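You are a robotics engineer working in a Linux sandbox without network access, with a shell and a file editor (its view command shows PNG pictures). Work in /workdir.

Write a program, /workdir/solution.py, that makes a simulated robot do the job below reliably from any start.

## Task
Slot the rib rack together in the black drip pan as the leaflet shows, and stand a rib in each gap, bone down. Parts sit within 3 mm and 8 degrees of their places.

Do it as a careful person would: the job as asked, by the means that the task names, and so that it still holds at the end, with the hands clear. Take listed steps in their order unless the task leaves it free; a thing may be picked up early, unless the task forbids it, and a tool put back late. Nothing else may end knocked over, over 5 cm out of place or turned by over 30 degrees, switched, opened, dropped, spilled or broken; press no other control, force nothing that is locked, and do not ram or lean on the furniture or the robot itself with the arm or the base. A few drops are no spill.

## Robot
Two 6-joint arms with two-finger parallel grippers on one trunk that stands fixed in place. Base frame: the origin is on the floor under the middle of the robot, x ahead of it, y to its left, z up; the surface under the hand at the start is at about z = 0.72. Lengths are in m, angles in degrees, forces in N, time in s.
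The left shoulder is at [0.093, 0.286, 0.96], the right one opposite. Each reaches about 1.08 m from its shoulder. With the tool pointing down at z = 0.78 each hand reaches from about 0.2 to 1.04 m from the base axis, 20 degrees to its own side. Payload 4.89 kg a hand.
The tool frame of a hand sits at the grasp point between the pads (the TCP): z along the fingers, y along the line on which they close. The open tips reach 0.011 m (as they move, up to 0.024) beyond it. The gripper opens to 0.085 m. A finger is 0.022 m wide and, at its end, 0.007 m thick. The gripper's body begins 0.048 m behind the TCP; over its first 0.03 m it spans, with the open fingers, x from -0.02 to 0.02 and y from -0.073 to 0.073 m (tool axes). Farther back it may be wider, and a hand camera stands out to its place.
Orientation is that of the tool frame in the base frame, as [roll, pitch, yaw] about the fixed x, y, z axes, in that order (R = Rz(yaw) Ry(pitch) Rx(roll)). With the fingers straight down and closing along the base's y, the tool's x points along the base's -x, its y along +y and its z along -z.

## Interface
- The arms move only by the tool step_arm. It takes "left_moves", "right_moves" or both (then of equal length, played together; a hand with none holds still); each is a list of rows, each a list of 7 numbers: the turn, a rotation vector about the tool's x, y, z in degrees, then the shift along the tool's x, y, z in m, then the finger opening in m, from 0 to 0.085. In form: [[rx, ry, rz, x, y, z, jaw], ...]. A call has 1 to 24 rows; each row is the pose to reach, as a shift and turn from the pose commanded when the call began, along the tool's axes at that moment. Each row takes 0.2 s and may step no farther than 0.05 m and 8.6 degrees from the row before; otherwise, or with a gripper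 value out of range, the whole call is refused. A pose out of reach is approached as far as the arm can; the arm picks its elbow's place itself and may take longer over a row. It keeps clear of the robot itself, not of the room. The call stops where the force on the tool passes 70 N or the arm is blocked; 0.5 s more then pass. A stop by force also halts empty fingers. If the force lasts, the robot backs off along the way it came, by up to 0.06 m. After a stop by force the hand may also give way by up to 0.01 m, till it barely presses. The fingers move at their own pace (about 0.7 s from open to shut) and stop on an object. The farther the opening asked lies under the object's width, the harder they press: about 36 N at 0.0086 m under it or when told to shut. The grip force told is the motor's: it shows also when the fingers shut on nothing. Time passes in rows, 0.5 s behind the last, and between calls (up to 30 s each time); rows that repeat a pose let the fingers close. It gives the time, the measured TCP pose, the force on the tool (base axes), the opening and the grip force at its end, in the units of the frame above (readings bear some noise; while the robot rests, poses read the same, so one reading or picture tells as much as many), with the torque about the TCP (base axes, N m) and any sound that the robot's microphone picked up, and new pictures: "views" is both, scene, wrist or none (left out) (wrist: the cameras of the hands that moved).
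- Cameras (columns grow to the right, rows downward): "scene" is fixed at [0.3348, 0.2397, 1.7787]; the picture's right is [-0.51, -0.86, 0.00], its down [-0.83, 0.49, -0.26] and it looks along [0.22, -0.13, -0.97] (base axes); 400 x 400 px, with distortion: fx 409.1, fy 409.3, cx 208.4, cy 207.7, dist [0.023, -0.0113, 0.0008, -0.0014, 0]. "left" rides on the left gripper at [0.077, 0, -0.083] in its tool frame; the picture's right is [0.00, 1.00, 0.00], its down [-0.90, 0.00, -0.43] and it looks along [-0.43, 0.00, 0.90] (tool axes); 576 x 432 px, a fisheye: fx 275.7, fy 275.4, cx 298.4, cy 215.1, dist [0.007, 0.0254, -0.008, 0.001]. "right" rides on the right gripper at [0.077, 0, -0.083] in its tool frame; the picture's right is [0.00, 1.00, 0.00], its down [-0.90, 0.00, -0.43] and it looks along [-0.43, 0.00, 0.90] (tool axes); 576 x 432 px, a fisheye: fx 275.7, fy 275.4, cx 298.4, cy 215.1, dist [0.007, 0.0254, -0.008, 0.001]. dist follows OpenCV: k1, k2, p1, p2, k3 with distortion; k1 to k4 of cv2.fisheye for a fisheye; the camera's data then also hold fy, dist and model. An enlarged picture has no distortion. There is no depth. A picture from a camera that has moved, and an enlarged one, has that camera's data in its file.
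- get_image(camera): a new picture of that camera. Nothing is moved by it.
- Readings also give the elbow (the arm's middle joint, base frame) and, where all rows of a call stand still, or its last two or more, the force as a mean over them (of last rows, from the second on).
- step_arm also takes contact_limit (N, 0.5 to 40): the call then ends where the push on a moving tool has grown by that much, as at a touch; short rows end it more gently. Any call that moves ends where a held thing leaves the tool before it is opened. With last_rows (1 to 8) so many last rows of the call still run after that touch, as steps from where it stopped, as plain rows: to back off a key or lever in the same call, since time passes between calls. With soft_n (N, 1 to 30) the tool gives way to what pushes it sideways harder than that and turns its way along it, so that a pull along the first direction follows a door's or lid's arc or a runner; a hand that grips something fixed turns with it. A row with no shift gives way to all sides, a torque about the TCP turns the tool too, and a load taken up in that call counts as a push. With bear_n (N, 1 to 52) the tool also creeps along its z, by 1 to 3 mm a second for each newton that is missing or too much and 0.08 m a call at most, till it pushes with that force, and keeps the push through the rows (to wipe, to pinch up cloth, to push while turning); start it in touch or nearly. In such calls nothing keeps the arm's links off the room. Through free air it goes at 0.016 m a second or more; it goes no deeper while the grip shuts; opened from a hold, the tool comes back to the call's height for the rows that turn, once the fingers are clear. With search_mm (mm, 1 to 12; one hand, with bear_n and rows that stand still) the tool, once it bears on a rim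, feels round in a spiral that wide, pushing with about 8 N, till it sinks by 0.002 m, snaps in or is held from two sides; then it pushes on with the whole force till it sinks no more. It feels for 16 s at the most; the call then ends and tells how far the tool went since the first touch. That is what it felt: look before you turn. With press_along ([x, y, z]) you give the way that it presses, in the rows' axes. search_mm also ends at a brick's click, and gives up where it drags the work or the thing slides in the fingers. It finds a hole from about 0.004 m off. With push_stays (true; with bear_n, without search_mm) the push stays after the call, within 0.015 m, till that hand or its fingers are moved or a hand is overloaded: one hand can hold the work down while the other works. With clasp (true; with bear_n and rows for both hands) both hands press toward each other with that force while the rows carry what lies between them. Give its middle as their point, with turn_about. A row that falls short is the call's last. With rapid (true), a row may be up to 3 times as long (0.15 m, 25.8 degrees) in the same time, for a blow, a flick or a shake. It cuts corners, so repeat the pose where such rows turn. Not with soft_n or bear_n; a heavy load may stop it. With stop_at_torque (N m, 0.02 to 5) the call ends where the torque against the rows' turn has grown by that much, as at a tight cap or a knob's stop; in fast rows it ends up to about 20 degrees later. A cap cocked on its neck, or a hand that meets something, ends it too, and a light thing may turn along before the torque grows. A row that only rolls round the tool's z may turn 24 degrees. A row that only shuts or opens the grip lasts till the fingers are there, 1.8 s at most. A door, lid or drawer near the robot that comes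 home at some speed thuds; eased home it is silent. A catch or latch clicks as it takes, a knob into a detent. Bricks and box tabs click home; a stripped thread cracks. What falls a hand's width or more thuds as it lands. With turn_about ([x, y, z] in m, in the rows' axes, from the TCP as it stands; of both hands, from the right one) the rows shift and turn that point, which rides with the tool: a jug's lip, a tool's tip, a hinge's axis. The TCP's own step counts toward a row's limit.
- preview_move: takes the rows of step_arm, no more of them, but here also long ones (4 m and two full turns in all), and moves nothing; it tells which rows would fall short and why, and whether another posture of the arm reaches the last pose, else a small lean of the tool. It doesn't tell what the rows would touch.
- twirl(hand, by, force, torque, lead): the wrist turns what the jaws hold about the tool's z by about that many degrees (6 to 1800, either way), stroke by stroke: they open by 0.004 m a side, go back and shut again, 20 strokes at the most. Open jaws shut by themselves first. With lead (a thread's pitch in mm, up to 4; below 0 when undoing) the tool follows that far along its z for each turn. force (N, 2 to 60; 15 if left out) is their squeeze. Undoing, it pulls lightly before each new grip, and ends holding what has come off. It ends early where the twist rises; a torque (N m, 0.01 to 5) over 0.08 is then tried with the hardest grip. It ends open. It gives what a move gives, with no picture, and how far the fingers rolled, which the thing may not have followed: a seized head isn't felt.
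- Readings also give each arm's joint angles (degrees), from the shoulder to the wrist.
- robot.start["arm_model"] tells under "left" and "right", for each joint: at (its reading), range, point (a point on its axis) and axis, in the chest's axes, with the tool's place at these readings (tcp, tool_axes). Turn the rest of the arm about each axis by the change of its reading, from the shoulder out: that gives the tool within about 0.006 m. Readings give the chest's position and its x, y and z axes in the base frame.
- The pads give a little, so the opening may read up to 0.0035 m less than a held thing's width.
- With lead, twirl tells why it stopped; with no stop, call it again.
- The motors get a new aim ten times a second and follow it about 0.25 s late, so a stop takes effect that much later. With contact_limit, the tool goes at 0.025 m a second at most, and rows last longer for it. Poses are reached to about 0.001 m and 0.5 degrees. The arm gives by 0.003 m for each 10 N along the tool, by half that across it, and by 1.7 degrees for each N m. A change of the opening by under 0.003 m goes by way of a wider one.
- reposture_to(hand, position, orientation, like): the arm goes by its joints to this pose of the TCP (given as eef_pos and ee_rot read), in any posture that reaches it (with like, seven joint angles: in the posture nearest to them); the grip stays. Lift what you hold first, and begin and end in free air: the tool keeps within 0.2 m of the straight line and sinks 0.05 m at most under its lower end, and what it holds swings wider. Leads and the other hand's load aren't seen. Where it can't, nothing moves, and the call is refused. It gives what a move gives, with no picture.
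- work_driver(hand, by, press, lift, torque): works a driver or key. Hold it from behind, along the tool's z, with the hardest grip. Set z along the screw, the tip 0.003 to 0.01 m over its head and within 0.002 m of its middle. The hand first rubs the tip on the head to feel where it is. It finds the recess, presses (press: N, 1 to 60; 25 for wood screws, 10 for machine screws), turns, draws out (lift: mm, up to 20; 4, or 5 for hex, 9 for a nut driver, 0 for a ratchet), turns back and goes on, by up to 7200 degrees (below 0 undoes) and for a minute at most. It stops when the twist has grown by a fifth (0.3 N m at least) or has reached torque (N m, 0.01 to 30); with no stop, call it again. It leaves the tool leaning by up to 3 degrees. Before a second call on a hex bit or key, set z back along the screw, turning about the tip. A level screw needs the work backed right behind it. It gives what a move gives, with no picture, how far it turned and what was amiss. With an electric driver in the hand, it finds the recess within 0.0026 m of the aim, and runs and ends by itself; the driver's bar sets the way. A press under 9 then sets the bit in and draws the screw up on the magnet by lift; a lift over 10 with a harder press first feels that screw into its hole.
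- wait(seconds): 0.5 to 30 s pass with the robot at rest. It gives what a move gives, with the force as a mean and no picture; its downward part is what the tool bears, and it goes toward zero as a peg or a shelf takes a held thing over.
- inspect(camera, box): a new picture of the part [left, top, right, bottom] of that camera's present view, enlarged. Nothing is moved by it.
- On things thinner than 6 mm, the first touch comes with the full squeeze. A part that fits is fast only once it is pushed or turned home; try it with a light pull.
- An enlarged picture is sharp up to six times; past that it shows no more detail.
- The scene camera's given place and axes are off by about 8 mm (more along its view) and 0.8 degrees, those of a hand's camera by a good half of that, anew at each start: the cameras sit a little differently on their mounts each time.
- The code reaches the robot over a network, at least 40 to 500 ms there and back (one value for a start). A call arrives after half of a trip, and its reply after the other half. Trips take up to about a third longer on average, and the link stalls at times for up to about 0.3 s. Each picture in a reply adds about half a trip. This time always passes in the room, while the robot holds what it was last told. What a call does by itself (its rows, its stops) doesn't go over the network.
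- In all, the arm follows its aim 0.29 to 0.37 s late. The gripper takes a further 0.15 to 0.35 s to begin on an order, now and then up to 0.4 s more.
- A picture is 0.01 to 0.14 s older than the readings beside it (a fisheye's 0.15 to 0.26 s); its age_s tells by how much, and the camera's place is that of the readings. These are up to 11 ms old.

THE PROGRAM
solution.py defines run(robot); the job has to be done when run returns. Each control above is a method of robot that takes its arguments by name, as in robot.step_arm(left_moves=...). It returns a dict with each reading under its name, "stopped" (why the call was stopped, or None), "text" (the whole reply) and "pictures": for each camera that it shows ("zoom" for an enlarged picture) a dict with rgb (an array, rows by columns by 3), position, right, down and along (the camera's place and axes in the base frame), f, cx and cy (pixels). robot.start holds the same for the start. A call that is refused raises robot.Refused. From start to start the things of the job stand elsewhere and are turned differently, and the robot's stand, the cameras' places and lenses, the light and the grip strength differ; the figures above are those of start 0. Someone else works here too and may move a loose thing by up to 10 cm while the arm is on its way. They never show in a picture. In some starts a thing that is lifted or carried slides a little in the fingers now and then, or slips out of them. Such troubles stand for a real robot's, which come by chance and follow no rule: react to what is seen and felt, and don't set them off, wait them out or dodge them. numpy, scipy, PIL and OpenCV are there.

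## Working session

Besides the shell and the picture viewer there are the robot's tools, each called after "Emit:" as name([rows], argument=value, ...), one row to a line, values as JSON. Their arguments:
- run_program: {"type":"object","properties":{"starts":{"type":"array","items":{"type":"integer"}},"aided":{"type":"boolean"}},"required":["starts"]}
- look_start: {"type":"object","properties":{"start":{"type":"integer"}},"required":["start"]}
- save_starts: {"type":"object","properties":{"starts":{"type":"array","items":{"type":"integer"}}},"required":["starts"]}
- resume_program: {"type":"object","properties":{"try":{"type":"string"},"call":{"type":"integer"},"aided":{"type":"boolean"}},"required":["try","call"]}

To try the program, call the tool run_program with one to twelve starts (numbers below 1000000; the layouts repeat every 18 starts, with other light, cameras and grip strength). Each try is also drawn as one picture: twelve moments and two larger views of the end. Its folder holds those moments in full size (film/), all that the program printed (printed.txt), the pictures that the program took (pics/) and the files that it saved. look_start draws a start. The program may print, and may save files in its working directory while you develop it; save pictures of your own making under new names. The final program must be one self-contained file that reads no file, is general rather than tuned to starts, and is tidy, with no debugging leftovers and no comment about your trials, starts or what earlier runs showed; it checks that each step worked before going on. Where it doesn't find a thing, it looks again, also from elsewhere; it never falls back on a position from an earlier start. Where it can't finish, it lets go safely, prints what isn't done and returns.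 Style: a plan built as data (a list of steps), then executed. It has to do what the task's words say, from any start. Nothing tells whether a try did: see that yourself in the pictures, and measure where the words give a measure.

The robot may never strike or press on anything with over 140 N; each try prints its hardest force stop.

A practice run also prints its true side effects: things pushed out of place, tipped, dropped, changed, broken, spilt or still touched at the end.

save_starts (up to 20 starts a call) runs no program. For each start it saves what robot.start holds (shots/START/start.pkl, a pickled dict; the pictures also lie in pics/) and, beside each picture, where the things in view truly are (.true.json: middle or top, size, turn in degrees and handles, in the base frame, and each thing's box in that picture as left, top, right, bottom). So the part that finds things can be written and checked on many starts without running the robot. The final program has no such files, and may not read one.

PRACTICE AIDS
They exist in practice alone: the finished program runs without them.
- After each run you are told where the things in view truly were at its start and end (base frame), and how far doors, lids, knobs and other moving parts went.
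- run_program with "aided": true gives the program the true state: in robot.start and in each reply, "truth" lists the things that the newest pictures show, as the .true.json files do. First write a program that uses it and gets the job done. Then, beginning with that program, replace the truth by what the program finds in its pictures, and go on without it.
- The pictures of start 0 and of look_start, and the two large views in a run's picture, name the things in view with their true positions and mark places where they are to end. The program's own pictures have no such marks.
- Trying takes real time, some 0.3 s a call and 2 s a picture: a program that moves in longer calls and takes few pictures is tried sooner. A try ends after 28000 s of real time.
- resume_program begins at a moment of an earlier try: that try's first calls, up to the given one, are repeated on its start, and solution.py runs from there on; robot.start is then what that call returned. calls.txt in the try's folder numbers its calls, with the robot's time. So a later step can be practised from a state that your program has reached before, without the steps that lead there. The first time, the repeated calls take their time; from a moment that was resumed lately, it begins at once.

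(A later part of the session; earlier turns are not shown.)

Emit:
run_program(starts=[18,19,20,23,24,25,26,28,29,31,32,33], aided=true)

```text
start 18: the program ran to its end; ended at 291 s after 152 calls; force stops 0; side effects: none; picture: runs/011_start18/film.png
truly, at the start (base frame, m): long slotted rail middle [0.68, 0.251, 0.746], turned 2.0 degrees; long slotted rail middle [0.678, 0.286, 0.746], turned 2.0 degrees; divider plate middle [0.601, 0.318, 0.76], turned 2.0 degrees; divider plate middle [0.753, 0.324, 0.76], turned 2.0 degrees; divider plate middle [0.6, 0.353, 0.76], turned 2.0 degrees; divider plate middle [0.752, 0.359, 0.76], turned 2.0 degrees; divider plate middle [0.598, 0.388, 0.76], turned 2.0 degrees; rubbed beef rib middle [0.6, -0.238, 0.75], turned -92.0 degrees; rubbed beef rib middle [0.67, -0.243, 0.75], turned -97.0 degrees; rubbed beef rib middle [0.74, -0.248, 0.75], turned -93.0 degrees; rubbed beef rib middle [0.809, -0.253, 0.75], turned -96.0 degrees; grooved plate stand middle [0.677, 0.321, 0.73], turned -88.0 degrees; white rib tray middle [0.705, -0.245, 0.727], turned -94.0 degrees; black drip pan middle [0.71, 0.043, 0.732], turned -90.0 degrees; glaze cup middle [0.63, -0.396, 0.735], turned -90.0 degrees
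truly, at the end (base frame, m): long slotted rail middle [0.745, 0.043, 0.742], turned -90.0 degrees; long slotted rail middle [0.675, 0.043, 0.742], turned -90.0 degrees; divider plate middle [0.71, 0.153, 0.762], turned 0.0 degrees; divider plate middle [0.71, 0.098, 0.762], turned 0.0 degrees; divider plate middle [0.711, 0.042, 0.762], turned 0.0 degrees; divider plate middle [0.711, -0.012, 0.762], turned 0.0 degrees; divider plate middle [0.711, -0.067, 0.762], turned 0.0 degrees; rubbed beef rib middle [0.711, 0.125, 0.786], turned -180.0 degrees; rubbed beef rib middle [0.711, 0.07, 0.786], turned 180.0 degrees; rubbed beef rib middle [0.709, 0.016, 0.786], turned 180.0 degrees; rubbed beef rib middle [0.71, -0.039, 0.786], turned -180.0 degrees; black drip pan middle [0.71, 0.043, 0.732], turned -90.0 degrees; white rib tray middle [0.705, -0.245, 0.727], turned -94.0 degrees; rib rack leaflet middle [1.013, 0.118, 0.853], turned -108.0 degrees; grooved plate stand middle [0.677, 0.321, 0.73], turned -88.0 degrees
truly, parts that move: brown takeaway box lid flap turns from 90 (shut) to 0 (open) degrees: 0 at the start, 0 to 0 on the way, 0 at the end; brown takeaway box left lid wing turns from 90 (shut) to 0 (open) degrees: 0 at the start, 0 to 0 on the way, 0 at the end; brown takeaway box lid turns from 90 (shut) to 0 (open) degrees: 0 at the start, 0 to 0 on the way, 0 at the end
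 [0.2, -0.2, 2.6] [-0.05, 0.04, -0.02] False
   now [0.71, 0.098, 0.762] 0.0 0 [0.73, 0.794] pan [0.71, 0.043, 0.732] -90.0 stand [0.677, 0.321, 0.73] -88.0
104.4 divider plate [0.6, 0.353, 0.76] ('left', 15, 0, 0)
   grip 0.0028 18.7 [-1.1, -0.4, 0.1] [0.0, 0.02, -0.03]
   put [ 0.5 -1.1  1.2] [-2.3, 1.9, -0.5] [0.08, 0.14, -0.02] False
   now [0.711, 0.042, 0.762] 0.0 0 [0.73, 0.794] pan [0.71, 0.043, 0.732] -90.0 stand [0.677, 0.321, 0.73] -88.0
125.8 slide [0.752, 0.359, 0.76]
   down (np.float64(0.05978644039577834), np.float64(0.6892510733794277)) None
  MOVED 141.7 divider plate [0.752, 0.359, 0.76] 2.0 -> [0.572, 0.351, 0.76] 2.0 0 [0.728, 0.792]
   pushed None [0.8, 0.6, -0.5]
144.1 divider plate [0.572, 0.351, 0.76] ('left', 15, 0, 0)
   grip 0.0028 18.8 [-0.9, -0.5, 0.5] [0.02, -0.01, 0.02]
   put [-0.1  0.1  1.4] [-1.3, -0.3, 0.2] [-0.01, 0.01, 0.02] False
   now [0.711, -0.012, 0.762] 0.0 0 [0.73, 0.794] pan [0.71, 0.043, 0.732] -90.0 stand [0.677, 0.321, 0.73] -88.0
167.6 divider plate [0.598, 0.388, 0.76] ('left', 15, 0, 0)
   grip 0.003 19.0 [0.7, 0.1, -0.1] [-0.01, 0.01, 0.01]
   put [-0.1  0.1  0.4] [-3.6, -1.9, -0.9] [-0.03, 0.07, 0.0] False
   now [0.711, -0.067, 0.762] 0.0 0 [0.73, 0.794] pan [0.71, 0.043, 0.732] -90.0 stand [0.677, 0.321, 0.73] -88.0
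197.5 rubbed beef rib [0.6, -0.238, 0.75] ('right', 0, 0, 0)
   grip 0.0381 23.1 [-1.2, -0.2, 0.3] [0.02, 0.03, -0.01]
   put [ 0.6 -0.3  1.4] [0.6, -1.1, 2.5] [-0.07, 0.03, -0.01] False
   now [0.711, 0.125, 0.786] -180.0 0 [0.76, 0.812] pan [0.71, 0.043, 0.732] -90.0 stand [0.677, 0.321, 0.73] -88.0
221.7 rubbed beef rib [0.67, -0.243, 0.75] ('right', 0, 0, 0)
   grip 0.0383 22.6 [-1.1, 0.3, 0.6] [0.03, -0.02, -0.01]
   put [ 0.2 -0.4 -0.2] [0.0, -0.3, -3.2] [0.03, -0.01, 0.02] False
   now [0.711, 0.07, 0.786] 180.0 0 [0.76, 0.812] pan [0.71, 0.043, 0.732] -90.0 stand [0.677, 0.321, 0.73] -88.0
244.1 rubbed beef rib [0.74, -0.248, 0.75] ('right', 0, 0, 0)
   grip 0.038 23.1 [0.7, -0.1, -0.5] [0.02, -0.07, -0.03]
   put [0.4 0.1 0.3] [-0.2, -1.3, 2.4] [-0.09, 0.08, 0.0] False
   now [0.709, 0.016, 0.786] 180.0 0 [0.76, 0.812] pan [0.71, 0.043, 0.732] -90.0 stand [0.677, 0.321, 0.73] -88.0
267.1 rubbed beef rib [0.809, -0.253, 0.75] ('right', 0, 0, 0)
   grip 0.038 22.6 [0.8, -0.1, 1.1] [-0.01, 0.03, 0.03]
   put [-0.6  0.2  0.9] [-0.4, -1.0, 1.5] [0.08, -0.09, 0.01] False
   now [0.71, -0.039, 0.786] -180.0 0 [0.76, 0.812] pan [0.71, 0.043, 0.732] -90.0 stand [0.677, 0.321, 0.73] -88.0

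start 19: the program ran to its end; ended at 323 s after 152 calls; force stops 0; side effects: none; picture: runs/011_start19/film.png
truly, at the start (base frame, m): long slotted rail middle [0.758, 0.204, 0.746], turned 8.0 degrees; long slotted rail middle [0.754, 0.239, 0.746], turned 8.0 degrees; divider plate middle [0.674, 0.264, 0.76], turned 8.0 degrees; divider plate middle [0.825, 0.284, 0.76], turned 8.0 degrees; divider plate middle [0.669, 0.298, 0.76], turned 8.0 degrees; divider plate middle [0.82, 0.318, 0.76], turned 8.0 degrees; divider plate middle [0.665, 0.333, 0.76], turned 8.0 degrees; rubbed beef rib middle [0.594, -0.134, 0.746], turned -112.0 degrees; rubbed beef rib middle [0.684, -0.3, 0.75], turned -93.0 degrees; rubbed beef rib middle [0.754, -0.3, 0.75], turned -89.0 degrees; rubbed beef rib middle [0.951, -0.247, 0.746], turned 82.0 degrees; grooved plate stand middle [0.749, 0.274, 0.73], turned -82.0 degrees; white rib tray middle [0.719, -0.3, 0.727], turned -90.0 degrees; black drip pan middle [0.76, -0.007, 0.732], turned -90.0 degrees; glaze cup middle [0.68, -0.446, 0.735], turned -90.0 degrees; slaw cup middle [0.8, -0.446, 0.735], turned -90.0 degrees
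truly, at the end (base frame, m): long slotted rail middle [0.796, -0.007, 0.742], turned -90.0 degrees; long slotted rail middle [0.725, -0.007, 0.742], turned -90.0 degrees; divider plate middle [0.761, 0.103, 0.762], turned 0.0 degrees; divider plate middle [0.761, 0.048, 0.762], turned 0.0 degrees; divider plate middle [0.761, -0.007, 0.762], turned 0.0 degrees; divider plate middle [0.761, -0.062, 0.762], turned 0.0 degrees; divider plate middle [0.761, -0.117, 0.762], turned 0.0 degrees; rubbed beef rib middle [0.76, 0.077, 0.786], turned -179.0 degrees; rubbed beef rib middle [0.759, 0.02, 0.786], turned -180.0 degrees; rubbed beef rib middle [0.761, -0.031, 0.786], turned -2.0 degrees; rubbed beef rib middle [0.757, -0.089, 0.786], turned 0.0 degrees; black drip pan middle [0.76, -0.007, 0.732], turned -90.0 degrees; white rib tray middle [0.719, -0.3, 0.727], turned -90.0 degrees; rib rack leaflet middle [1.073, 0.116, 0.853], turned -84.0 degrees
truly, parts that move: brown takeaway box lid flap turns from 90 (shut) to 0 (open) degrees: 0 at the start, 0 to 0 on the way, 0 at the end; brown takeaway box left lid wing turns from 90 (shut) to 0 (open) degrees: 0 at the start, 0 to 0 on the way, 0 at the end
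-0.007, 0.762] 0.0 0 [0.73, 0.794] pan [0.76, -0.007, 0.732] -90.0 stand [0.749, 0.274, 0.73] -82.0
135.9 slide [0.82, 0.319, 0.76]
   down (np.float64(0.037595196880491386), np.float64(0.7763236655465308)) None
  MOVED 154.4 divider plate [0.82, 0.319, 0.76] 8.0 -> [0.642, 0.295, 0.76] 7.0 0 [0.728, 0.792]
   pushed None [0.5, 0.2, -0.2]
157.2 divider plate [0.642, 0.295, 0.76] ('left', 15, 0, 0)
   grip 0.0028 37.5 [0.2, 0.6, -0.2] [-0.03, 0.02, 0.0]
   put [ 1.2 -0.4 11.8] [-1.6, -0.3, -0.9] [-0.03, 0.09, -0.02] True
  MOVED 185.5 divider plate [np.float64(0.7617715068323976), np.float64(-0.061979960484720244), np.float64(0.7746977803350571)] 0.0 -> [0.76, -0.062, 0.762] 0.0 0 [0.73, 0.794]
   now [0.76, -0.062, 0.762] 0.0 0 [0.73, 0.794] pan [0.76, -0.007, 0.732] -90.0 stand [0.749, 0.274, 0.73] -82.0
187.1 divider plate [0.665, 0.333, 0.76] ('left', 30, 0, 0)
   grip 0.003 37.0 [0.3, 0.2, 0.3] [0.02, -0.01, 0.01]
   put [0.4 0.2 1.1] [-1.2, 0.5, 2.2] [0.04, -0.06, 0.02] False
   now [0.761, -0.117, 0.762] 0.0 0 [0.73, 0.794] pan [0.76, -0.007, 0.732] -90.0 stand [0.749, 0.274, 0.73] -82.0
219.8 rubbed beef rib [0.594, -0.134, 0.746] ('right', 0, 0, 0)
   grip 0.0383 42.5 [0.5, -0.2, 0.6] [-0.01, 0.03, -0.01]
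   put [-0.4 -0.7  0.4] [0.1, 0.9, 2.1] [-0.05, 0.19, 0.0] False
   now [0.76, 0.075, 0.786] 180.0 0 [0.76, 0.812] pan [0.76, -0.007, 0.732] -90.0 stand [0.749, 0.274, 0.73] -82.0
244.1 rubbed beef rib [0.684, -0.3, 0.75] ('right', 0, 0, 0)
   grip 0.0379 41.4 [-0.7, 0.2, -0.2] [0.01, 0.01, 0.03]
   put [-0.1 -0.3  0.5] [-0.4, 0.3, -1.6] [0.01, -0.01, -0.03] False
   now [0.759, 0.02, 0.786] -180.0 0 [0.76, 0.812] pan [0.76, -0.007, 0.732] -90.0 stand [0.749, 0.274, 0.73] -82.0
269.2 rubbed beef rib [0.754, -0.3, 0.75] ('right', 0, 0, 0)
   grip 0.038 41.6 [0.9, 0.2, 1.0] [0.0, 0.01, 0.01]
  SLID 283.9 rubbed beef rib [ 0.2  0.6 35.1] [-0.4 -0.1 32.4] 0 0.0 w 0.038
   put [ 0.7 -0.5  1.4] [-1.2, -0.6, 3.7] [0.0, 0.04, 0.03] False
   now [0.762, -0.036, 0.786] 0.0 0 [0.76, 0.812] pan [0.76, -0.007, 0.732] -90.0 stand [0.749, 0.274, 0.73] -82.0
296.0 rubbed beef rib [0.951, -0.247, 0.746] ('right', 15, 0, 0)
   grip 0.038 41.8 [-0.9, -0.2, 0.4] [-0.01, -0.07, 0.03]
   put [-2.3  0.2  0. ] [-0.3, 0.2, -1.7] [-0.02, -0.02, -0.02] False
  MOVED 319.3 rubbed beef rib [0.762, -0.036, 0.786] 0.0 -> [0.761, -0.031, 0.786] -2.0 0 [0.76, 0.812]
   now [0.757, -0.089, 0.786] 0.0 0 [0.76, 0.812] pan [0.76, -0.007, 0.732] -90.0 stand [0.749, 0.274, 0.73] -82.0

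start 20: the program ran to its end; ended at 359 s after 161 calls; force stops 0; side effects: none; picture: runs/011_start20/film.png
truly, at the start (base frame, m): long slotted rail middle [0.775, 0.209, 0.746], turned 6.0 degrees; long slotted rail middle [0.772, 0.244, 0.746], turned 6.0 degrees; divider plate middle [0.692, 0.271, 0.76], turned 6.0 degrees; divider plate middle [0.844, 0.287, 0.76], turned 6.0 degrees; divider plate middle [0.689, 0.306, 0.76], turned 6.0 degrees; divider plate middle [0.84, 0.321, 0.76], turned 6.0 degrees; divider plate middle [0.685, 0.341, 0.76], turned 6.0 degrees; rubbed beef rib middle [0.569, -0.327, 0.746], turned -85.0 degrees; rubbed beef rib middle [0.727, -0.294, 0.75], turned -96.0 degrees; rubbed beef rib middle [0.946, -0.226, 0.746], turned -90.0 degrees; rubbed beef rib middle [0.867, -0.302, 0.75], turned -95.0 degrees; grooved plate stand middle [0.768, 0.279, 0.73], turned -84.0 degrees; black drip pan middle [0.76, -0.007, 0.732], turned -90.0 degrees; white rib tray middle [0.762, -0.296, 0.727], turned -93.0 degrees; glaze cup middle [0.68, -0.446, 0.735], turned -90.0 degrees
truly, at the end (base frame, m): long slotted rail middle [0.795, -0.007, 0.742], turned -90.0 degrees; long slotted rail middle [0.725, -0.007, 0.742], turned -90.0 degrees; divider plate middle [0.76, 0.102, 0.762], turned 0.0 degrees; divider plate middle [0.76, 0.048, 0.762], turned 0.0 degrees; divider plate middle [0.76, -0.007, 0.762], turned 0.0 degrees; divider plate middle [0.759, -0.062, 0.762], turned 0.0 degrees; divider plate middle [0.759, -0.117, 0.762], turned 0.0 degrees; rubbed beef rib middle [0.761, 0.075, 0.786], turned 0.0 degrees; rubbed beef rib middle [0.761, 0.019, 0.786], turned 180.0 degrees; rubbed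 beef rib middle [0.761, -0.034, 0.786], turned 0.0 degrees; rubbed beef rib middle [0.815, -0.301, 0.743], turned -85.0 degrees; black drip pan middle [0.76, -0.007, 0.732], turned -90.0 degrees; white rib tray middle [0.762, -0.296, 0.727], turned -93.0 degrees; rib rack leaflet middle [1.121, -0.005, 0.853], turned -88.0 degrees
truly, parts that move: brown takeaway box lid flap turns from 90 (shut) to 0 (open) degrees: 0 at the start, 0 to 0 on the way, 0 at the end; brown takeaway box left lid wing turns from 90 (shut) to 0 (open) degrees: 0 at the start, 0 to 0 on the way, 0 at the end
 put [-0.3 -0.9  0.2] [-3.3, 0.3, -0.8] [0.07, 0.2, 0.01] False
   now [0.76, -0.007, 0.762] 0.0 0 [0.73, 0.794] pan [0.76, -0.007, 0.732] -90.0 stand [0.768, 0.279, 0.73] -84.0
173.4 slide [0.84, 0.321, 0.76]
   down (np.float64(0.038956995174633566), np.float64(0.7920770916907431)) None
  MOVED 190.2 divider plate [0.84, 0.321, 0.76] 6.0 -> [0.664, 0.303, 0.76] 5.0 0 [0.728, 0.792]
   pushed None [0.8, 0.3, -0.5]
198.4 divider plate [0.664, 0.304, 0.76] ('right', 15, 0, 0)
   grip 0.0034 25.3 [1.0, -2.2, 0.3] [-0.12, -0.03, 0.07]
   put [ 0.6 -0.1  1.3] [3.6, -0.3, -1.4] [0.02, -0.15, -0.02] False
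   now [0.759, -0.062, 0.762] 0.0 0 [0.73, 0.794] pan [0.76, -0.007, 0.732] -90.0 stand [0.768, 0.279, 0.73] -84.0
227.3 divider plate [0.685, 0.341, 0.76] ('left', 30, 0, 0)
   grip 0.0029 25.4 [0.8, -0.4, 0.9] [0.02, -0.01, -0.02]
   put [-1.5 -0.2  0.4] [-0.3, -2.1, -0.5] [-0.09, -0.04, 0.0] False
   now [0.759, -0.117, 0.762] 0.0 0 [0.73, 0.794] pan [0.76, -0.007, 0.732] -90.0 stand [0.768, 0.279, 0.73] -84.0
263.1 rubbed beef rib [0.569, -0.327, 0.746] ('right', 0, 0, 0)
   grip 0.038 29.9 [0.1, -1.3, 0.3] [-0.03, 0.0, 0.0]
   put [ 0.4 -0.4 -0.5] [-0.4, 0.2, -2.6] [0.03, 0.0, -0.02] False
   now [0.761, 0.075, 0.786] 0.0 0 [0.76, 0.812] pan [0.76, -0.007, 0.732] -90.0 stand [0.768, 0.279, 0.73] -84.0
288.3 rubbed beef rib [0.727, -0.294, 0.75] ('right', 0, 0, 0)
   grip 0.0378 29.7 [0.3, 0.3, 0.9] [0.01, 0.02, 0.02]
   put [-0.5 -1.5 -0.2] [-0.1, 0.5, -1.8] [0.0, -0.02, 0.01] False
   now [0.761, 0.019, 0.786] 180.0 0 [0.76, 0.812] pan [0.76, -0.007, 0.732] -90.0 stand [0.768, 0.279, 0.73] -84.0
313.2 rubbed beef rib [0.946, -0.226, 0.746] ('right', 0, 0, 0)
   grip 0.038 29.8 [0.1, 0.9, 2.1] [-0.03, 0.06, -0.03]
   put [-0.4  0.2  1. ] [-0.3, -0.2, -1.1] [-0.02, 0.0, 0.0] False
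   now [0.761, -0.034, 0.786] 0.0 0 [0.76, 0.812] pan [0.76, -0.007, 0.732] -90.0 stand [0.768, 0.279, 0.73] -84.0
339.8 rubbed beef rib [0.867, -0.302, 0.75] ('right', 0, 0, 0)
   grip 0.0378 29.8 [1.5, -0.9, 1.0] [-0.02, -0.02, 0.0]
  MOVED 351.3 rubbed beef rib [0.866, -0.304, 0.769] -95.0 -> [0.834, -0.3, 0.752] -85.0 53 [0.721, 0.783]
  !! 352.4 stopped in row 1 (right hand): the held thing left the tool; the commanded pose is now the measured one
  !! STOP 352.4 stopped in row 1 (right hand): the held thing left the tool; the commanded pose is now the measured one
  MOVED 352.4 rubbed beef rib [0.834, -0.3, 0.752] -85.0 -> [0.815, -0.301, 0.743] -85.0 90 [0.724, 0.762]
LOST

start 23: the program ran to its end; ended at 230 s after 129 calls; force stops 0; side effects: none; picture: runs/011_start23/film.png
truly, at the start (base frame, m): long slotted rail middle [0.754, 0.141, 0.746], turned 1.0 degrees; long slotted rail middle [0.753, 0.176, 0.746], turned 1.0 degrees; divider plate middle [0.677, 0.21, 0.76], turned 1.0 degrees; divider plate middle [0.829, 0.213, 0.76], turned 1.0 degrees; divider plate middle [0.676, 0.245, 0.76], turned 1.0 degrees; divider plate middle [0.828, 0.248, 0.76], turned 1.0 degrees; divider plate middle [0.675, 0.28, 0.76], turned 1.0 degrees; rubbed beef rib middle [0.668, -0.338, 0.75], turned -85.0 degrees; rubbed beef rib middle [1.002, -0.261, 0.746], turned 125.0 degrees; rubbed beef rib middle [0.772, -0.349, 0.75], turned -87.0 degrees; rubbed beef rib middle [0.842, -0.346, 0.75], turned -90.0 degrees; grooved plate stand middle [0.753, 0.211, 0.73], turned -89.0 degrees; white rib tray middle [0.737, -0.35, 0.727], turned -88.0 degrees; black drip pan middle [0.76, -0.057, 0.732], turned -90.0 degrees; glaze cup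 middle [0.68, -0.496, 0.735], turned -90.0 degrees
truly, at the end (base frame, m): long slotted rail middle [0.796, -0.057, 0.742], turned -90.0 degrees; long slotted rail middle [0.726, -0.058, 0.742], turned -90.0 degrees; divider plate middle [0.765, 0.052, 0.77], turned 0.0 degrees; divider plate middle [0.761, -0.003, 0.762], turned 0.0 degrees; divider plate middle [0.761, -0.058, 0.762], turned 0.0 degrees; divider plate middle [0.761, -0.112, 0.762], turned 0.0 degrees; divider plate middle [0.761, -0.167, 0.762], turned 0.0 degrees; rubbed beef rib middle [0.761, 0.024, 0.786], turned 1.0 degrees; rubbed beef rib middle [1.002, -0.261, 0.746], turned 125.0 degrees; rubbed beef rib middle [0.757, -0.085, 0.786], turned 1.0 degrees; rubbed beef rib middle [0.762, -0.14, 0.786], turned 0.0 degrees; black drip pan middle [0.76, -0.057, 0.732], turned -90.0 degrees; white rib tray middle [0.737, -0.35, 0.727], turned -88.0 degrees; rib rack leaflet middle [1.059, 0.057, 0.853], turned -102.0 degrees
truly, parts that move: brown takeaway box left lid wing turns from 90 (shut) to 0 (open) degrees: 0 at the start, 0 to 0 on the way, 0 at the end; brown takeaway box lid flap turns from 90 (shut) to 0 (open) degrees: 0 at the start, 0 to 0 on the way, 0 at the end
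0.5, -2.7] [0.02, 0.02, 0.0] True
  MOVED 134.0 divider plate [np.float64(0.7601213416724156), np.float64(-0.11124691265082283), np.float64(0.7863705175808321)] 0.0 -> [0.765, -0.111, 0.768] 0.0 10 [0.726, 0.809]
   now [0.765, -0.111, 0.768] 0.0 10 [0.726, 0.809] pan [0.76, -0.057, 0.732] -90.0 stand [0.753, 0.211, 0.73] -89.0
135.4 divider plate [0.675, 0.28, 0.76] ('right', 15, 0, 0)
   grip 0.0027 18.1 [0.1, -0.7, -0.5] [-0.01, -0.06, -0.01]
   put [ 0.8  0.4 13.6] [3.7, 1.5, -3.3] [0.02, -0.23, -0.1] True
  MOVED 154.9 divider plate [np.float64(0.761747341379029), np.float64(-0.16710438151718002), np.float64(0.7762997275747374)] 0.0 -> [0.765, -0.166, 0.771] -1.0 10 [0.729, 0.812]
   now [0.765, -0.166, 0.771] -1.0 10 [0.729, 0.812] pan [0.76, -0.057, 0.732] -90.0 stand [0.753, 0.211, 0.73] -89.0
159.5 rubbed beef rib [0.668, -0.338, 0.75] ('right', 0, 0, 0)
   grip 0.0381 22.1 [1.1, 0.2, 0.9] [0.02, -0.02, 0.01]
  SLID 173.8 rubbed beef rib [-0.2 -0.5 37.7] [-0.3  0.2 30.6] 0 0.0 w 0.0381
   put [ 1.8 -0.7  3. ] [0.0, 0.6, -1.9] [0.01, 0.03, -0.03] True
   now [0.763, 0.025, 0.788] 0.0 3 [0.758, 0.818] pan [0.76, -0.057, 0.732] -90.0 stand [0.753, 0.211, 0.73] -89.0
no way
183.1 rubbed beef rib [0.772, -0.349, 0.75] ('right', 0, 0, 0)
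   grip 0.038 22.3 [-0.3, 0.9, -0.2] [-0.01, -0.02, -0.03]
  MOVED 202.5 long slotted rail [0.726, -0.057, 0.75] -90.0 -> [0.726, -0.058, 0.742] -90.0 4 [0.724, 0.76]
  MOVED 202.5 divider plate [0.764, -0.056, 0.766] -1.0 -> [0.761, -0.057, 0.762] 0.0 2 [0.73, 0.794]
  MOVED 202.5 divider plate [0.765, -0.111, 0.768] -1.0 -> [0.761, -0.112, 0.762] 0.0 0 [0.73, 0.794]
  MOVED 202.5 divider plate [0.765, -0.166, 0.771] -1.0 -> [0.761, -0.167, 0.762] 0.0 0 [0.73, 0.794]
  MOVED 202.5 rubbed beef rib [0.763, 0.025, 0.788] 0.0 -> [0.761, 0.024, 0.786] 1.0 0 [0.76, 0.812]
   put [ 0.2  0.  10.9] [-0.5, 0.2, -3.3] [-0.03, -0.02, 0.02] True
  MOVED 204.3 rubbed beef rib [np.float64(0.7583698418485009), np.float64(-0.08453062775062324), np.float64(0.7960827156551443)] 0.0 -> [0.757, -0.085, 0.786] 1.0 0 [0.76, 0.812]
   now [0.757, -0.085, 0.786] 1.0 0 [0.76, 0.812] pan [0.76, -0.057, 0.732] -90.0 stand [0.753, 0.211, 0.73] -89.0
205.7 rubbed beef rib [0.842, -0.346, 0.75] ('right', 0, 0, 0)
   grip 0.0383 21.9 [-0.5, -0.2, 0.1] [-0.03, -0.02, 0.02]
   put [ 0.7 -0.6  0.2] [-0.3, -0.5, -2.6] [-0.02, 0.0, 0.0] False
   now [0.762, -0.14, 0.786] 0.0 0 [0.76, 0.812] pan [0.76, -0.057, 0.732] -90.0 stand [0.753, 0.211, 0.73] -89.0

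start 24: the program ran to its end; ended at 318 s after 153 calls; force stops 0; side effects: none; picture: runs/011_start24/film.png
truly, at the start (base frame, m): long slotted rail middle [0.734, 0.185, 0.746], turned 2.0 degrees; long slotted rail middle [0.733, 0.22, 0.746], turned 2.0 degrees; divider plate middle [0.655, 0.252, 0.76], turned 2.0 degrees; divider plate middle [0.807, 0.258, 0.76], turned 2.0 degrees; divider plate middle [0.654, 0.287, 0.76], turned 2.0 degrees; divider plate middle [0.806, 0.293, 0.76], turned 2.0 degrees; divider plate middle [0.653, 0.322, 0.76], turned 2.0 degrees; rubbed beef rib middle [0.617, -0.289, 0.75], turned -87.0 degrees; rubbed beef rib middle [0.687, -0.288, 0.75], turned -92.0 degrees; rubbed beef rib middle [0.757, -0.287, 0.75], turned -88.0 degrees; rubbed beef rib middle [0.944, -0.115, 0.746], turned 68.0 degrees; white rib tray middle [0.722, -0.288, 0.727], turned -89.0 degrees; grooved plate stand middle [0.731, 0.255, 0.73], turned -88.0 degrees; black drip pan middle [0.76, -0.007, 0.732], turned -90.0 degrees; glaze cup middle [0.68, -0.446, 0.735], turned -90.0 degrees; slaw cup middle [0.8, -0.446, 0.735], turned -90.0 degrees
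truly, at the end (base frame, m): long slotted rail middle [0.795, -0.007, 0.742], turned -90.0 degrees; long slotted rail middle [0.725, -0.007, 0.742], turned -90.0 degrees; divider plate middle [0.76, 0.103, 0.762], turned 0.0 degrees; divider plate middle [0.76, 0.047, 0.762], turned 0.0 degrees; divider plate middle [0.76, -0.007, 0.762], turned 0.0 degrees; divider plate middle [0.76, -0.062, 0.762], turned 0.0 degrees; divider plate middle [0.759, -0.118, 0.762], turned 0.0 degrees; rubbed beef rib middle [0.76, 0.076, 0.786], turned 0.0 degrees; rubbed beef rib middle [0.759, 0.021, 0.786], turned 180.0 degrees; rubbed beef rib middle [0.76, -0.035, 0.786], turned 0.0 degrees; rubbed beef rib middle [0.961, -0.042, 0.746], turned 68.0 degrees; black drip pan middle [0.76, -0.007, 0.732], turned -90.0 degrees; white rib tray middle [0.722, -0.288, 0.727], turned -89.0 degrees; rib rack leaflet middle [1.119, -0.042, 0.853], turned -90.0 degrees; grooved plate stand middle [0.731, 0.255, 0.73], turned -88.0 degrees
truly, parts that move: brown takeaway box lid flap turns from 90 (shut) to 0 (open) degrees: 0 at the start, 0 to 0 on the way, 0 at the end; brown takeaway box left lid wing turns from 90 (shut) to 0 (open) degrees: 0 at the start, 0 to 0 on the way, 0 at the end
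, -0.11, 0.02] False
   now [0.759, -0.118, 0.762] 0.0 0 [0.73, 0.794] pan [0.76, -0.007, 0.732] -90.0 stand [0.731, 0.255, 0.73] -88.0
220.3 rubbed beef rib [0.617, -0.289, 0.75] ('right', 0, 0, 0)
   grip 0.0379 40.6 [1.0, -0.5, -0.1] [-0.01, 0.06, 0.02]
   put [0.2 0.2 1.8] [0.4, -1.5, 2.5] [-0.17, -0.14, -0.08] False
   now [0.76, 0.076, 0.786] 0.0 0 [0.76, 0.812] pan [0.76, -0.007, 0.732] -90.0 stand [0.731, 0.255, 0.73] -88.0
245.8 rubbed beef rib [0.687, -0.288, 0.75] ('right', 0, 0, 0)
   grip 0.0381 41.1 [0.7, 0.2, 0.1] [-0.03, -0.03, -0.03]
   put [ 0.1 -0.2 -0.6] [-0.1, -0.4, 2.2] [0.03, 0.03, -0.01] False
   now [0.759, 0.02, 0.786] 179.0 0 [0.76, 0.812] pan [0.76, -0.007, 0.732] -90.0 stand [0.731, 0.255, 0.73] -88.0
271.0 rubbed beef rib [0.757, -0.287, 0.75] ('right', 0, 0, 0)
   grip 0.0376 40.2 [1.0, 0.4, 0.8] [-0.01, -0.02, 0.0]
   put [-1.  -0.4  0.1] [1.1, -0.3, -0.8] [-0.06, -0.09, 0.04] False
   now [0.76, -0.035, 0.786] 0.0 0 [0.76, 0.812] pan [0.76, -0.007, 0.732] -90.0 stand [0.731, 0.255, 0.73] -88.0
295.2 rubbed beef rib [0.944, -0.115, 0.746] ('right', 15, 0, 0)
  MOVED 299.5 rubbed beef rib [0.944, -0.115, 0.746] 68.0 -> [0.953, -0.079, 0.746] 68.0 0 [0.72, 0.772]
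  !! 301.1 right hand out of reach, approached as far as the arm can: row 3 (row 3: joint 3 at its end (1 is at the shoulder); short by 0.006 m and 0.0 degrees)
  MOVED 301.1 rubbed beef rib [0.953, -0.079, 0.746] 68.0 -> [0.961, -0.042, 0.746] 68.0 0 [0.72, 0.772]
  !! 303.8 right hand out of reach, approached as far as the arm can: row 2 (row 2: joint 3 at its end (1 is at the shoulder); short by 0.028 m and 0.0 degrees)
  !! 304.9 right hand out of reach, approached as far as the arm can: row 1 (row 1: joint 3 at its end (1 is at the shoulder); short by 0.03 m and 0.0 degrees)
  !! 306.3 right hand out of reach, approached as far as the arm can: row 2 (row 2: joint 3 at its end (1 is at the shoulder); short by 0.009 m and 0.0 degrees)
   grip 0.0252 0.1 [0.5, -0.7, 0.1] [-0.01, -0.06, 0.0]
  !! 309.4 right hand out of reach, approached as far as the arm can: row 2 (row 2: joint 3 at its end (1 is at the shoulder); short by 0.008 m and 0.0 degrees)
  SLID 309.4 rubbed beef rib [ 5.4 -0.5 63.9] [ 4.8  0.2 71. ] 0 68.0 w 0.0252
  !! 310.6 right hand out of reach, approached as far as the arm can: row 1 (row 1: joint 3 at its end (1 is at the shoulder); short by 0.02 m and 0.0 degrees)
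  SLID 310.6 rubbed beef rib [ 8.8 -1.  72.8] [ 5.4 -0.5 63.9] 0 68.0 w 0.0252
LOST

start 25: the program ran to its end; ended at 297 s after 142 calls; force stops 0; side effects: none; picture: runs/011_start25/film.png
truly, at the start (base frame, m): long slotted rail middle [0.713, 0.29, 0.746], turned 1.0 degrees; long slotted rail middle [0.713, 0.325, 0.746], turned 1.0 degrees; divider plate middle [0.636, 0.359, 0.76], turned 1.0 degrees; divider plate middle [0.788, 0.362, 0.76], turned 1.0 degrees; divider plate middle [0.635, 0.394, 0.76], turned 1.0 degrees; divider plate middle [0.787, 0.397, 0.76], turned 1.0 degrees; divider plate middle [0.635, 0.429, 0.76], turned 1.0 degrees; rubbed beef rib middle [0.677, -0.202, 0.75], turned -87.0 degrees; rubbed beef rib middle [0.747, -0.201, 0.75], turned -92.0 degrees; rubbed beef rib middle [0.817, -0.2, 0.75], turned -88.0 degrees; rubbed beef rib middle [0.911, -0.208, 0.75], turned -85.0 degrees; white rib tray middle [0.782, -0.201, 0.727], turned -89.0 degrees; grooved plate stand middle [0.712, 0.36, 0.73], turned -89.0 degrees; black drip pan middle [0.76, 0.093, 0.732], turned -90.0 degrees; glaze cup middle [0.68, -0.346, 0.735], turned -90.0 degrees; slaw cup middle [0.8, -0.346, 0.735], turned -90.0 degrees
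truly, at the end (base frame, m): long slotted rail middle [0.795, 0.094, 0.742], turned -90.0 degrees; long slotted rail middle [0.725, 0.094, 0.742], turned -90.0 degrees; divider plate middle [0.761, 0.203, 0.762], turned 0.0 degrees; divider plate middle [0.761, 0.148, 0.762], turned 0.0 degrees; divider plate middle [0.761, 0.094, 0.762], turned 0.0 degrees; divider plate middle [0.76, 0.038, 0.762], turned 0.0 degrees; divider plate middle [0.76, -0.016, 0.762], turned 0.0 degrees; rubbed beef rib middle [0.761, 0.176, 0.786], turned 0.0 degrees; rubbed beef rib middle [0.759, 0.124, 0.786], turned -180.0 degrees; rubbed beef rib middle [0.758, 0.067, 0.786], turned 0.0 degrees; rubbed beef rib middle [0.76, 0.012, 0.786], turned 0.0 degrees; black drip pan middle [0.76, 0.093, 0.732], turned -90.0 degrees; white rib tray middle [0.782, -0.201, 0.727], turned -89.0 degrees; rib rack leaflet middle [1.117, 0.072, 0.853], turned -88.0 degrees; grooved plate stand middle [0.712, 0.36, 0.73], turned -89.0 degrees
truly, parts that move: brown takeaway box lid flap turns from 90 (shut) to 0 (open) degrees: 0 at the start, 0 to 0 on the way, 0 at the end; brown takeaway box left lid wing turns from 90 (shut) to 0 (open) degrees: 0 at the start, 0 to 0 on the way, 0 at the end; brown takeaway box left back ear turns from 90 (shut) to 0 (open) degrees: 0 at the start, 0 to 0 on the way, 0 at the end; brown takeaway box lid turns from 90 (shut) to 0 (open) degrees: 0 at the start, 0 to 0 on the way, 0 at the end
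nd [0.712, 0.361, 0.73] -89.0
85.5 divider plate [0.788, 0.362, 0.76] ('left', 15, 0, 0)
   grip 0.0027 35.3 [0.7, 0.9, 1.1] [0.05, -0.01, -0.01]
   put [ 0.9 -0.5  0.8] [0.2, 0.8, 2.9] [0.0, 0.14, 0.05] False
   now [0.761, 0.148, 0.762] 0.0 0 [0.73, 0.794] pan [0.76, 0.093, 0.732] -90.0 stand [0.712, 0.361, 0.73] -89.0
108.2 divider plate [0.635, 0.394, 0.76] ('left', 15, 0, 0)
   grip 0.003 35.3 [-1.0, 2.6, 0.0] [0.13, -0.01, 0.08]
   put [0.4 1.  1.2] [-0.8, -2.0, 1.9] [-0.1, 0.03, 0.0] False
   now [0.761, 0.094, 0.762] 0.0 0 [0.73, 0.794] pan [0.76, 0.093, 0.732] -90.0 stand [0.712, 0.36, 0.73] -89.0
132.3 divider plate [0.787, 0.397, 0.76] ('left', 45, -0.03, 0)
   grip 0.0027 35.2 [-0.8, -1.8, 0.4] [-0.08, 0.02, 0.0]
   put [-1.  -0.2  0.3] [0.9, 0.1, 2.2] [0.0, 0.04, 0.05] False
   now [0.76, 0.038, 0.762] 0.0 0 [0.73, 0.794] pan [0.76, 0.093, 0.732] -90.0 stand [0.712, 0.36, 0.73] -89.0
156.9 divider plate [0.635, 0.429, 0.76] ('left', 15, 0, 0)
   grip 0.003 34.7 [0.7, 1.4, 0.2] [0.01, 0.02, 0.02]
   put [0.9 1.1 0.1] [0.2, -1.2, 2.5] [-0.05, 0.02, -0.04] False
   now [0.76, -0.016, 0.762] 0.0 0 [0.73, 0.794] pan [0.76, 0.093, 0.732] -90.0 stand [0.712, 0.36, 0.73] -89.0
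193.0 rubbed beef rib [0.677, -0.202, 0.75] ('left', 0, 0, 0)
   grip 0.0381 40.0 [1.1, -0.1, 0.8] [0.01, -0.02, 0.01]
   put [0.9 0.6 0.9] [0.8, -0.8, -2.0] [-0.03, -0.03, 0.0] True
   now [0.761, 0.176, 0.786] 0.0 0 [0.76, 0.812] pan [0.76, 0.093, 0.732] -90.0 stand [0.712, 0.36, 0.73] -89.0
220.8 rubbed beef rib [0.747, -0.201, 0.75] ('right', 0, 0, 0)
   grip 0.0379 40.0 [0.2, 0.0, 0.4] [-0.04, -0.01, 0.0]
   put [-0.5 -1.2  0.7] [0.1, 0.0, -1.8] [0.01, 0.01, 0.01] False
   now [0.759, 0.119, 0.786] -180.0 0 [0.76, 0.812] pan [0.76, 0.093, 0.732] -90.0 stand [0.712, 0.36, 0.73] -89.0
245.9 rubbed beef rib [0.817, -0.2, 0.75] ('right', 0, 0, 0)
   grip 0.0381 39.9 [1.1, 0.0, 0.3] [0.02, -0.01, -0.01]
   put [-2.2  1.1  0.3] [0.1, -0.1, -1.9] [0.01, 0.03, 0.03] False
  MOVED 269.2 rubbed beef rib [0.759, 0.119, 0.786] -180.0 -> [0.759, 0.124, 0.786] -180.0 0 [0.76, 0.812]
   now [0.758, 0.067, 0.786] 0.0 0 [0.76, 0.812] pan [0.76, 0.093, 0.732] -90.0 stand [0.712, 0.36, 0.73] -89.0
270.8 rubbed beef rib [0.911, -0.208, 0.75] ('right', 0, 0, 0)
   grip 0.0379 40.0 [0.8, 0.8, 0.3] [0.04, -0.04, 0.01]
   put [ 1.2  1.7 -0.4] [-0.1, 0.1, -1.4] [-0.01, -0.02, -0.02] False
   now [0.76, 0.012, 0.786] 0.0 0 [0.76, 0.812] pan [0.76, 0.093, 0.732] -90.0 stand [0.712, 0.36, 0.73] -89.0

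start 26: the program ran to its end; ended at 294 s after 152 calls; force stops 0; side effects: none; picture: runs/011_start26/film.png
truly, at the start (base frame, m): long slotted rail middle [0.711, 0.203, 0.746], turned 0.0 degrees; long slotted rail middle [0.71, 0.238, 0.746], turned 0.0 degrees; divider plate middle [0.634, 0.273, 0.76], turned 0.0 degrees; divider plate middle [0.786, 0.273, 0.76], turned 0.0 degrees; divider plate middle [0.634, 0.308, 0.76], turned 0.0 degrees; divider plate middle [0.786, 0.308, 0.76], turned 0.0 degrees; divider plate middle [0.634, 0.343, 0.76], turned 0.0 degrees; rubbed beef rib middle [0.61, -0.293, 0.75], turned -89.0 degrees; rubbed beef rib middle [0.68, -0.294, 0.75], turned -94.0 degrees; rubbed beef rib middle [0.75, -0.296, 0.75], turned -90.0 degrees; rubbed beef rib middle [0.922, -0.288, 0.746], turned -100.0 degrees; grooved plate stand middle [0.71, 0.273, 0.73], turned -90.0 degrees; black drip pan middle [0.76, -0.007, 0.732], turned -90.0 degrees; white rib tray middle [0.715, -0.295, 0.727], turned -91.0 degrees; glaze cup middle [0.68, -0.446, 0.735], turned -90.0 degrees; slaw cup middle [0.8, -0.446, 0.735], turned -90.0 degrees
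truly, at the end (base frame, m): long slotted rail middle [0.795, -0.007, 0.742], turned -90.0 degrees; long slotted rail middle [0.725, -0.006, 0.742], turned -90.0 degrees; divider plate middle [0.76, 0.104, 0.762], turned 0.0 degrees; divider plate middle [0.76, 0.049, 0.762], turned 0.0 degrees; divider plate middle [0.76, -0.006, 0.762], turned 0.0 degrees; divider plate middle [0.76, -0.062, 0.762], turned 0.0 degrees; divider plate middle [0.759, -0.116, 0.762], turned 0.0 degrees; rubbed beef rib middle [0.76, 0.074, 0.786], turned 0.0 degrees; rubbed beef rib middle [0.758, 0.023, 0.786], turned -180.0 degrees; rubbed beef rib middle [0.757, -0.033, 0.786], turned 0.0 degrees; rubbed beef rib middle [0.76, -0.089, 0.786], turned 180.0 degrees; black drip pan middle [0.76, -0.007, 0.732], turned -90.0 degrees; white rib tray middle [0.715, -0.295, 0.727], turned -91.0 degrees; rib rack leaflet middle [1.088, -0.06, 0.853], turned -90.0 degrees; grooved plate stand middle [0.71, 0.274, 0.73], turned -90.0 degrees
truly, parts that move: brown takeaway box lid flap turns from 90 (shut) to 0 (open) degrees: 0 at the start, 0 to 0 on the way, 0 at the end; brown takeaway box left lid wing turns from 90 (shut) to 0 (open) degrees: 0 at the start, 0 to 0 on the way, 0 at the end
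[0.5 0.8 0.6] [1.1, -1.2, -1.0] [-0.04, -0.05, -0.08] False
   now [0.76, -0.006, 0.762] 0.0 0 [0.73, 0.794] pan [0.76, -0.007, 0.732] -90.0 stand [0.71, 0.273, 0.73] -90.0
124.0 slide [0.786, 0.308, 0.76]
   down (np.float64(0.05834557214336765), np.float64(0.7324170175064475)) None
  MOVED 140.1 divider plate [0.786, 0.308, 0.76] 0.0 -> [0.61, 0.309, 0.76] 0.0 0 [0.728, 0.792]
   pushed None [0.4, 0.4, -0.3]
142.5 divider plate [0.61, 0.309, 0.76] ('left', 15, 0, 0)
   grip 0.0036 24.1 [-2.2, -2.5, 0.5] [-0.14, -0.05, 0.04]
   put [ 1.5 -0.5 14.3] [-1.5, -1.2, -0.4] [-0.05, 0.1, 0.04] True
  MOVED 165.5 divider plate [np.float64(0.7618471977163783), np.float64(-0.062077283682435994), np.float64(0.7739979234111792)] 0.0 -> [0.76, -0.062, 0.762] 0.0 0 [0.73, 0.794]
   now [0.76, -0.062, 0.762] 0.0 0 [0.73, 0.794] pan [0.76, -0.007, 0.732] -90.0 stand [0.71, 0.274, 0.73] -90.0
166.9 divider plate [0.634, 0.344, 0.76] ('left', 15, 0, 0)
   grip 0.003 24.6 [0.4, 0.7, -0.3] [-0.05, 0.05, -0.03]
   put [-0.8  1.2  0.8] [2.6, -1.8, 3.1] [-0.05, -0.06, 0.05] False
   now [0.759, -0.116, 0.762] 0.0 0 [0.73, 0.794] pan [0.76, -0.007, 0.732] -90.0 stand [0.71, 0.274, 0.73] -90.0
200.9 rubbed beef rib [0.61, -0.293, 0.75] ('right', 0, 0, 0)
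   grip 0.0382 28.8 [1.8, -0.3, -0.3] [-0.01, -0.04, 0.03]
   put [ 0.6 -1.2 -0.3] [-0.2, -0.3, -1.9] [-0.04, 0.03, 0.0] False
   now [0.76, 0.074, 0.786] 0.0 0 [0.76, 0.812] pan [0.76, -0.007, 0.732] -90.0 stand [0.71, 0.274, 0.73] -90.0
224.4 rubbed beef rib [0.68, -0.294, 0.75] ('right', 0, 0, 0)
   grip 0.0379 29.0 [0.7, 0.0, -0.6] [0.01, 0.03, -0.01]
   put [-0.4 -0.1 -0.4] [0.2, 0.7, -1.4] [-0.02, -0.04, -0.02] False
   now [0.758, 0.02, 0.786] -180.0 0 [0.76, 0.812] pan [0.76, -0.007, 0.732] -90.0 stand [0.71, 0.274, 0.73] -90.0
247.3 rubbed beef rib [0.75, -0.296, 0.75] ('right', 0, 0, 0)
   grip 0.0381 28.9 [-0.5, 0.3, 0.9] [-0.01, 0.01, 0.0]
   put [-2.   0.2  0.8] [-0.6, -0.4, -0.8] [-0.03, 0.07, -0.05] False
  MOVED 268.6 rubbed beef rib [0.758, 0.02, 0.786] -180.0 -> [0.758, 0.023, 0.786] -180.0 0 [0.76, 0.812]
   now [0.757, -0.034, 0.786] 0.0 0 [0.76, 0.812] pan [0.76, -0.007, 0.732] -90.0 stand [0.71, 0.274, 0.73] -90.0
270.0 rubbed beef rib [0.922, -0.288, 0.746] ('right', 0, 0, 0)
   grip 0.038 28.9 [0.7, 0.6, 0.8] [0.0, 0.02, -0.03]
   put [ 0.8 -0.1  0. ] [-0.3, -0.1, 2.2] [-0.07, 0.18, 0.0] False
   now [0.76, -0.089, 0.786] 180.0 0 [0.76, 0.812] pan [0.76, -0.007, 0.732] -90.0 stand [0.71, 0.274, 0.73] -90.0

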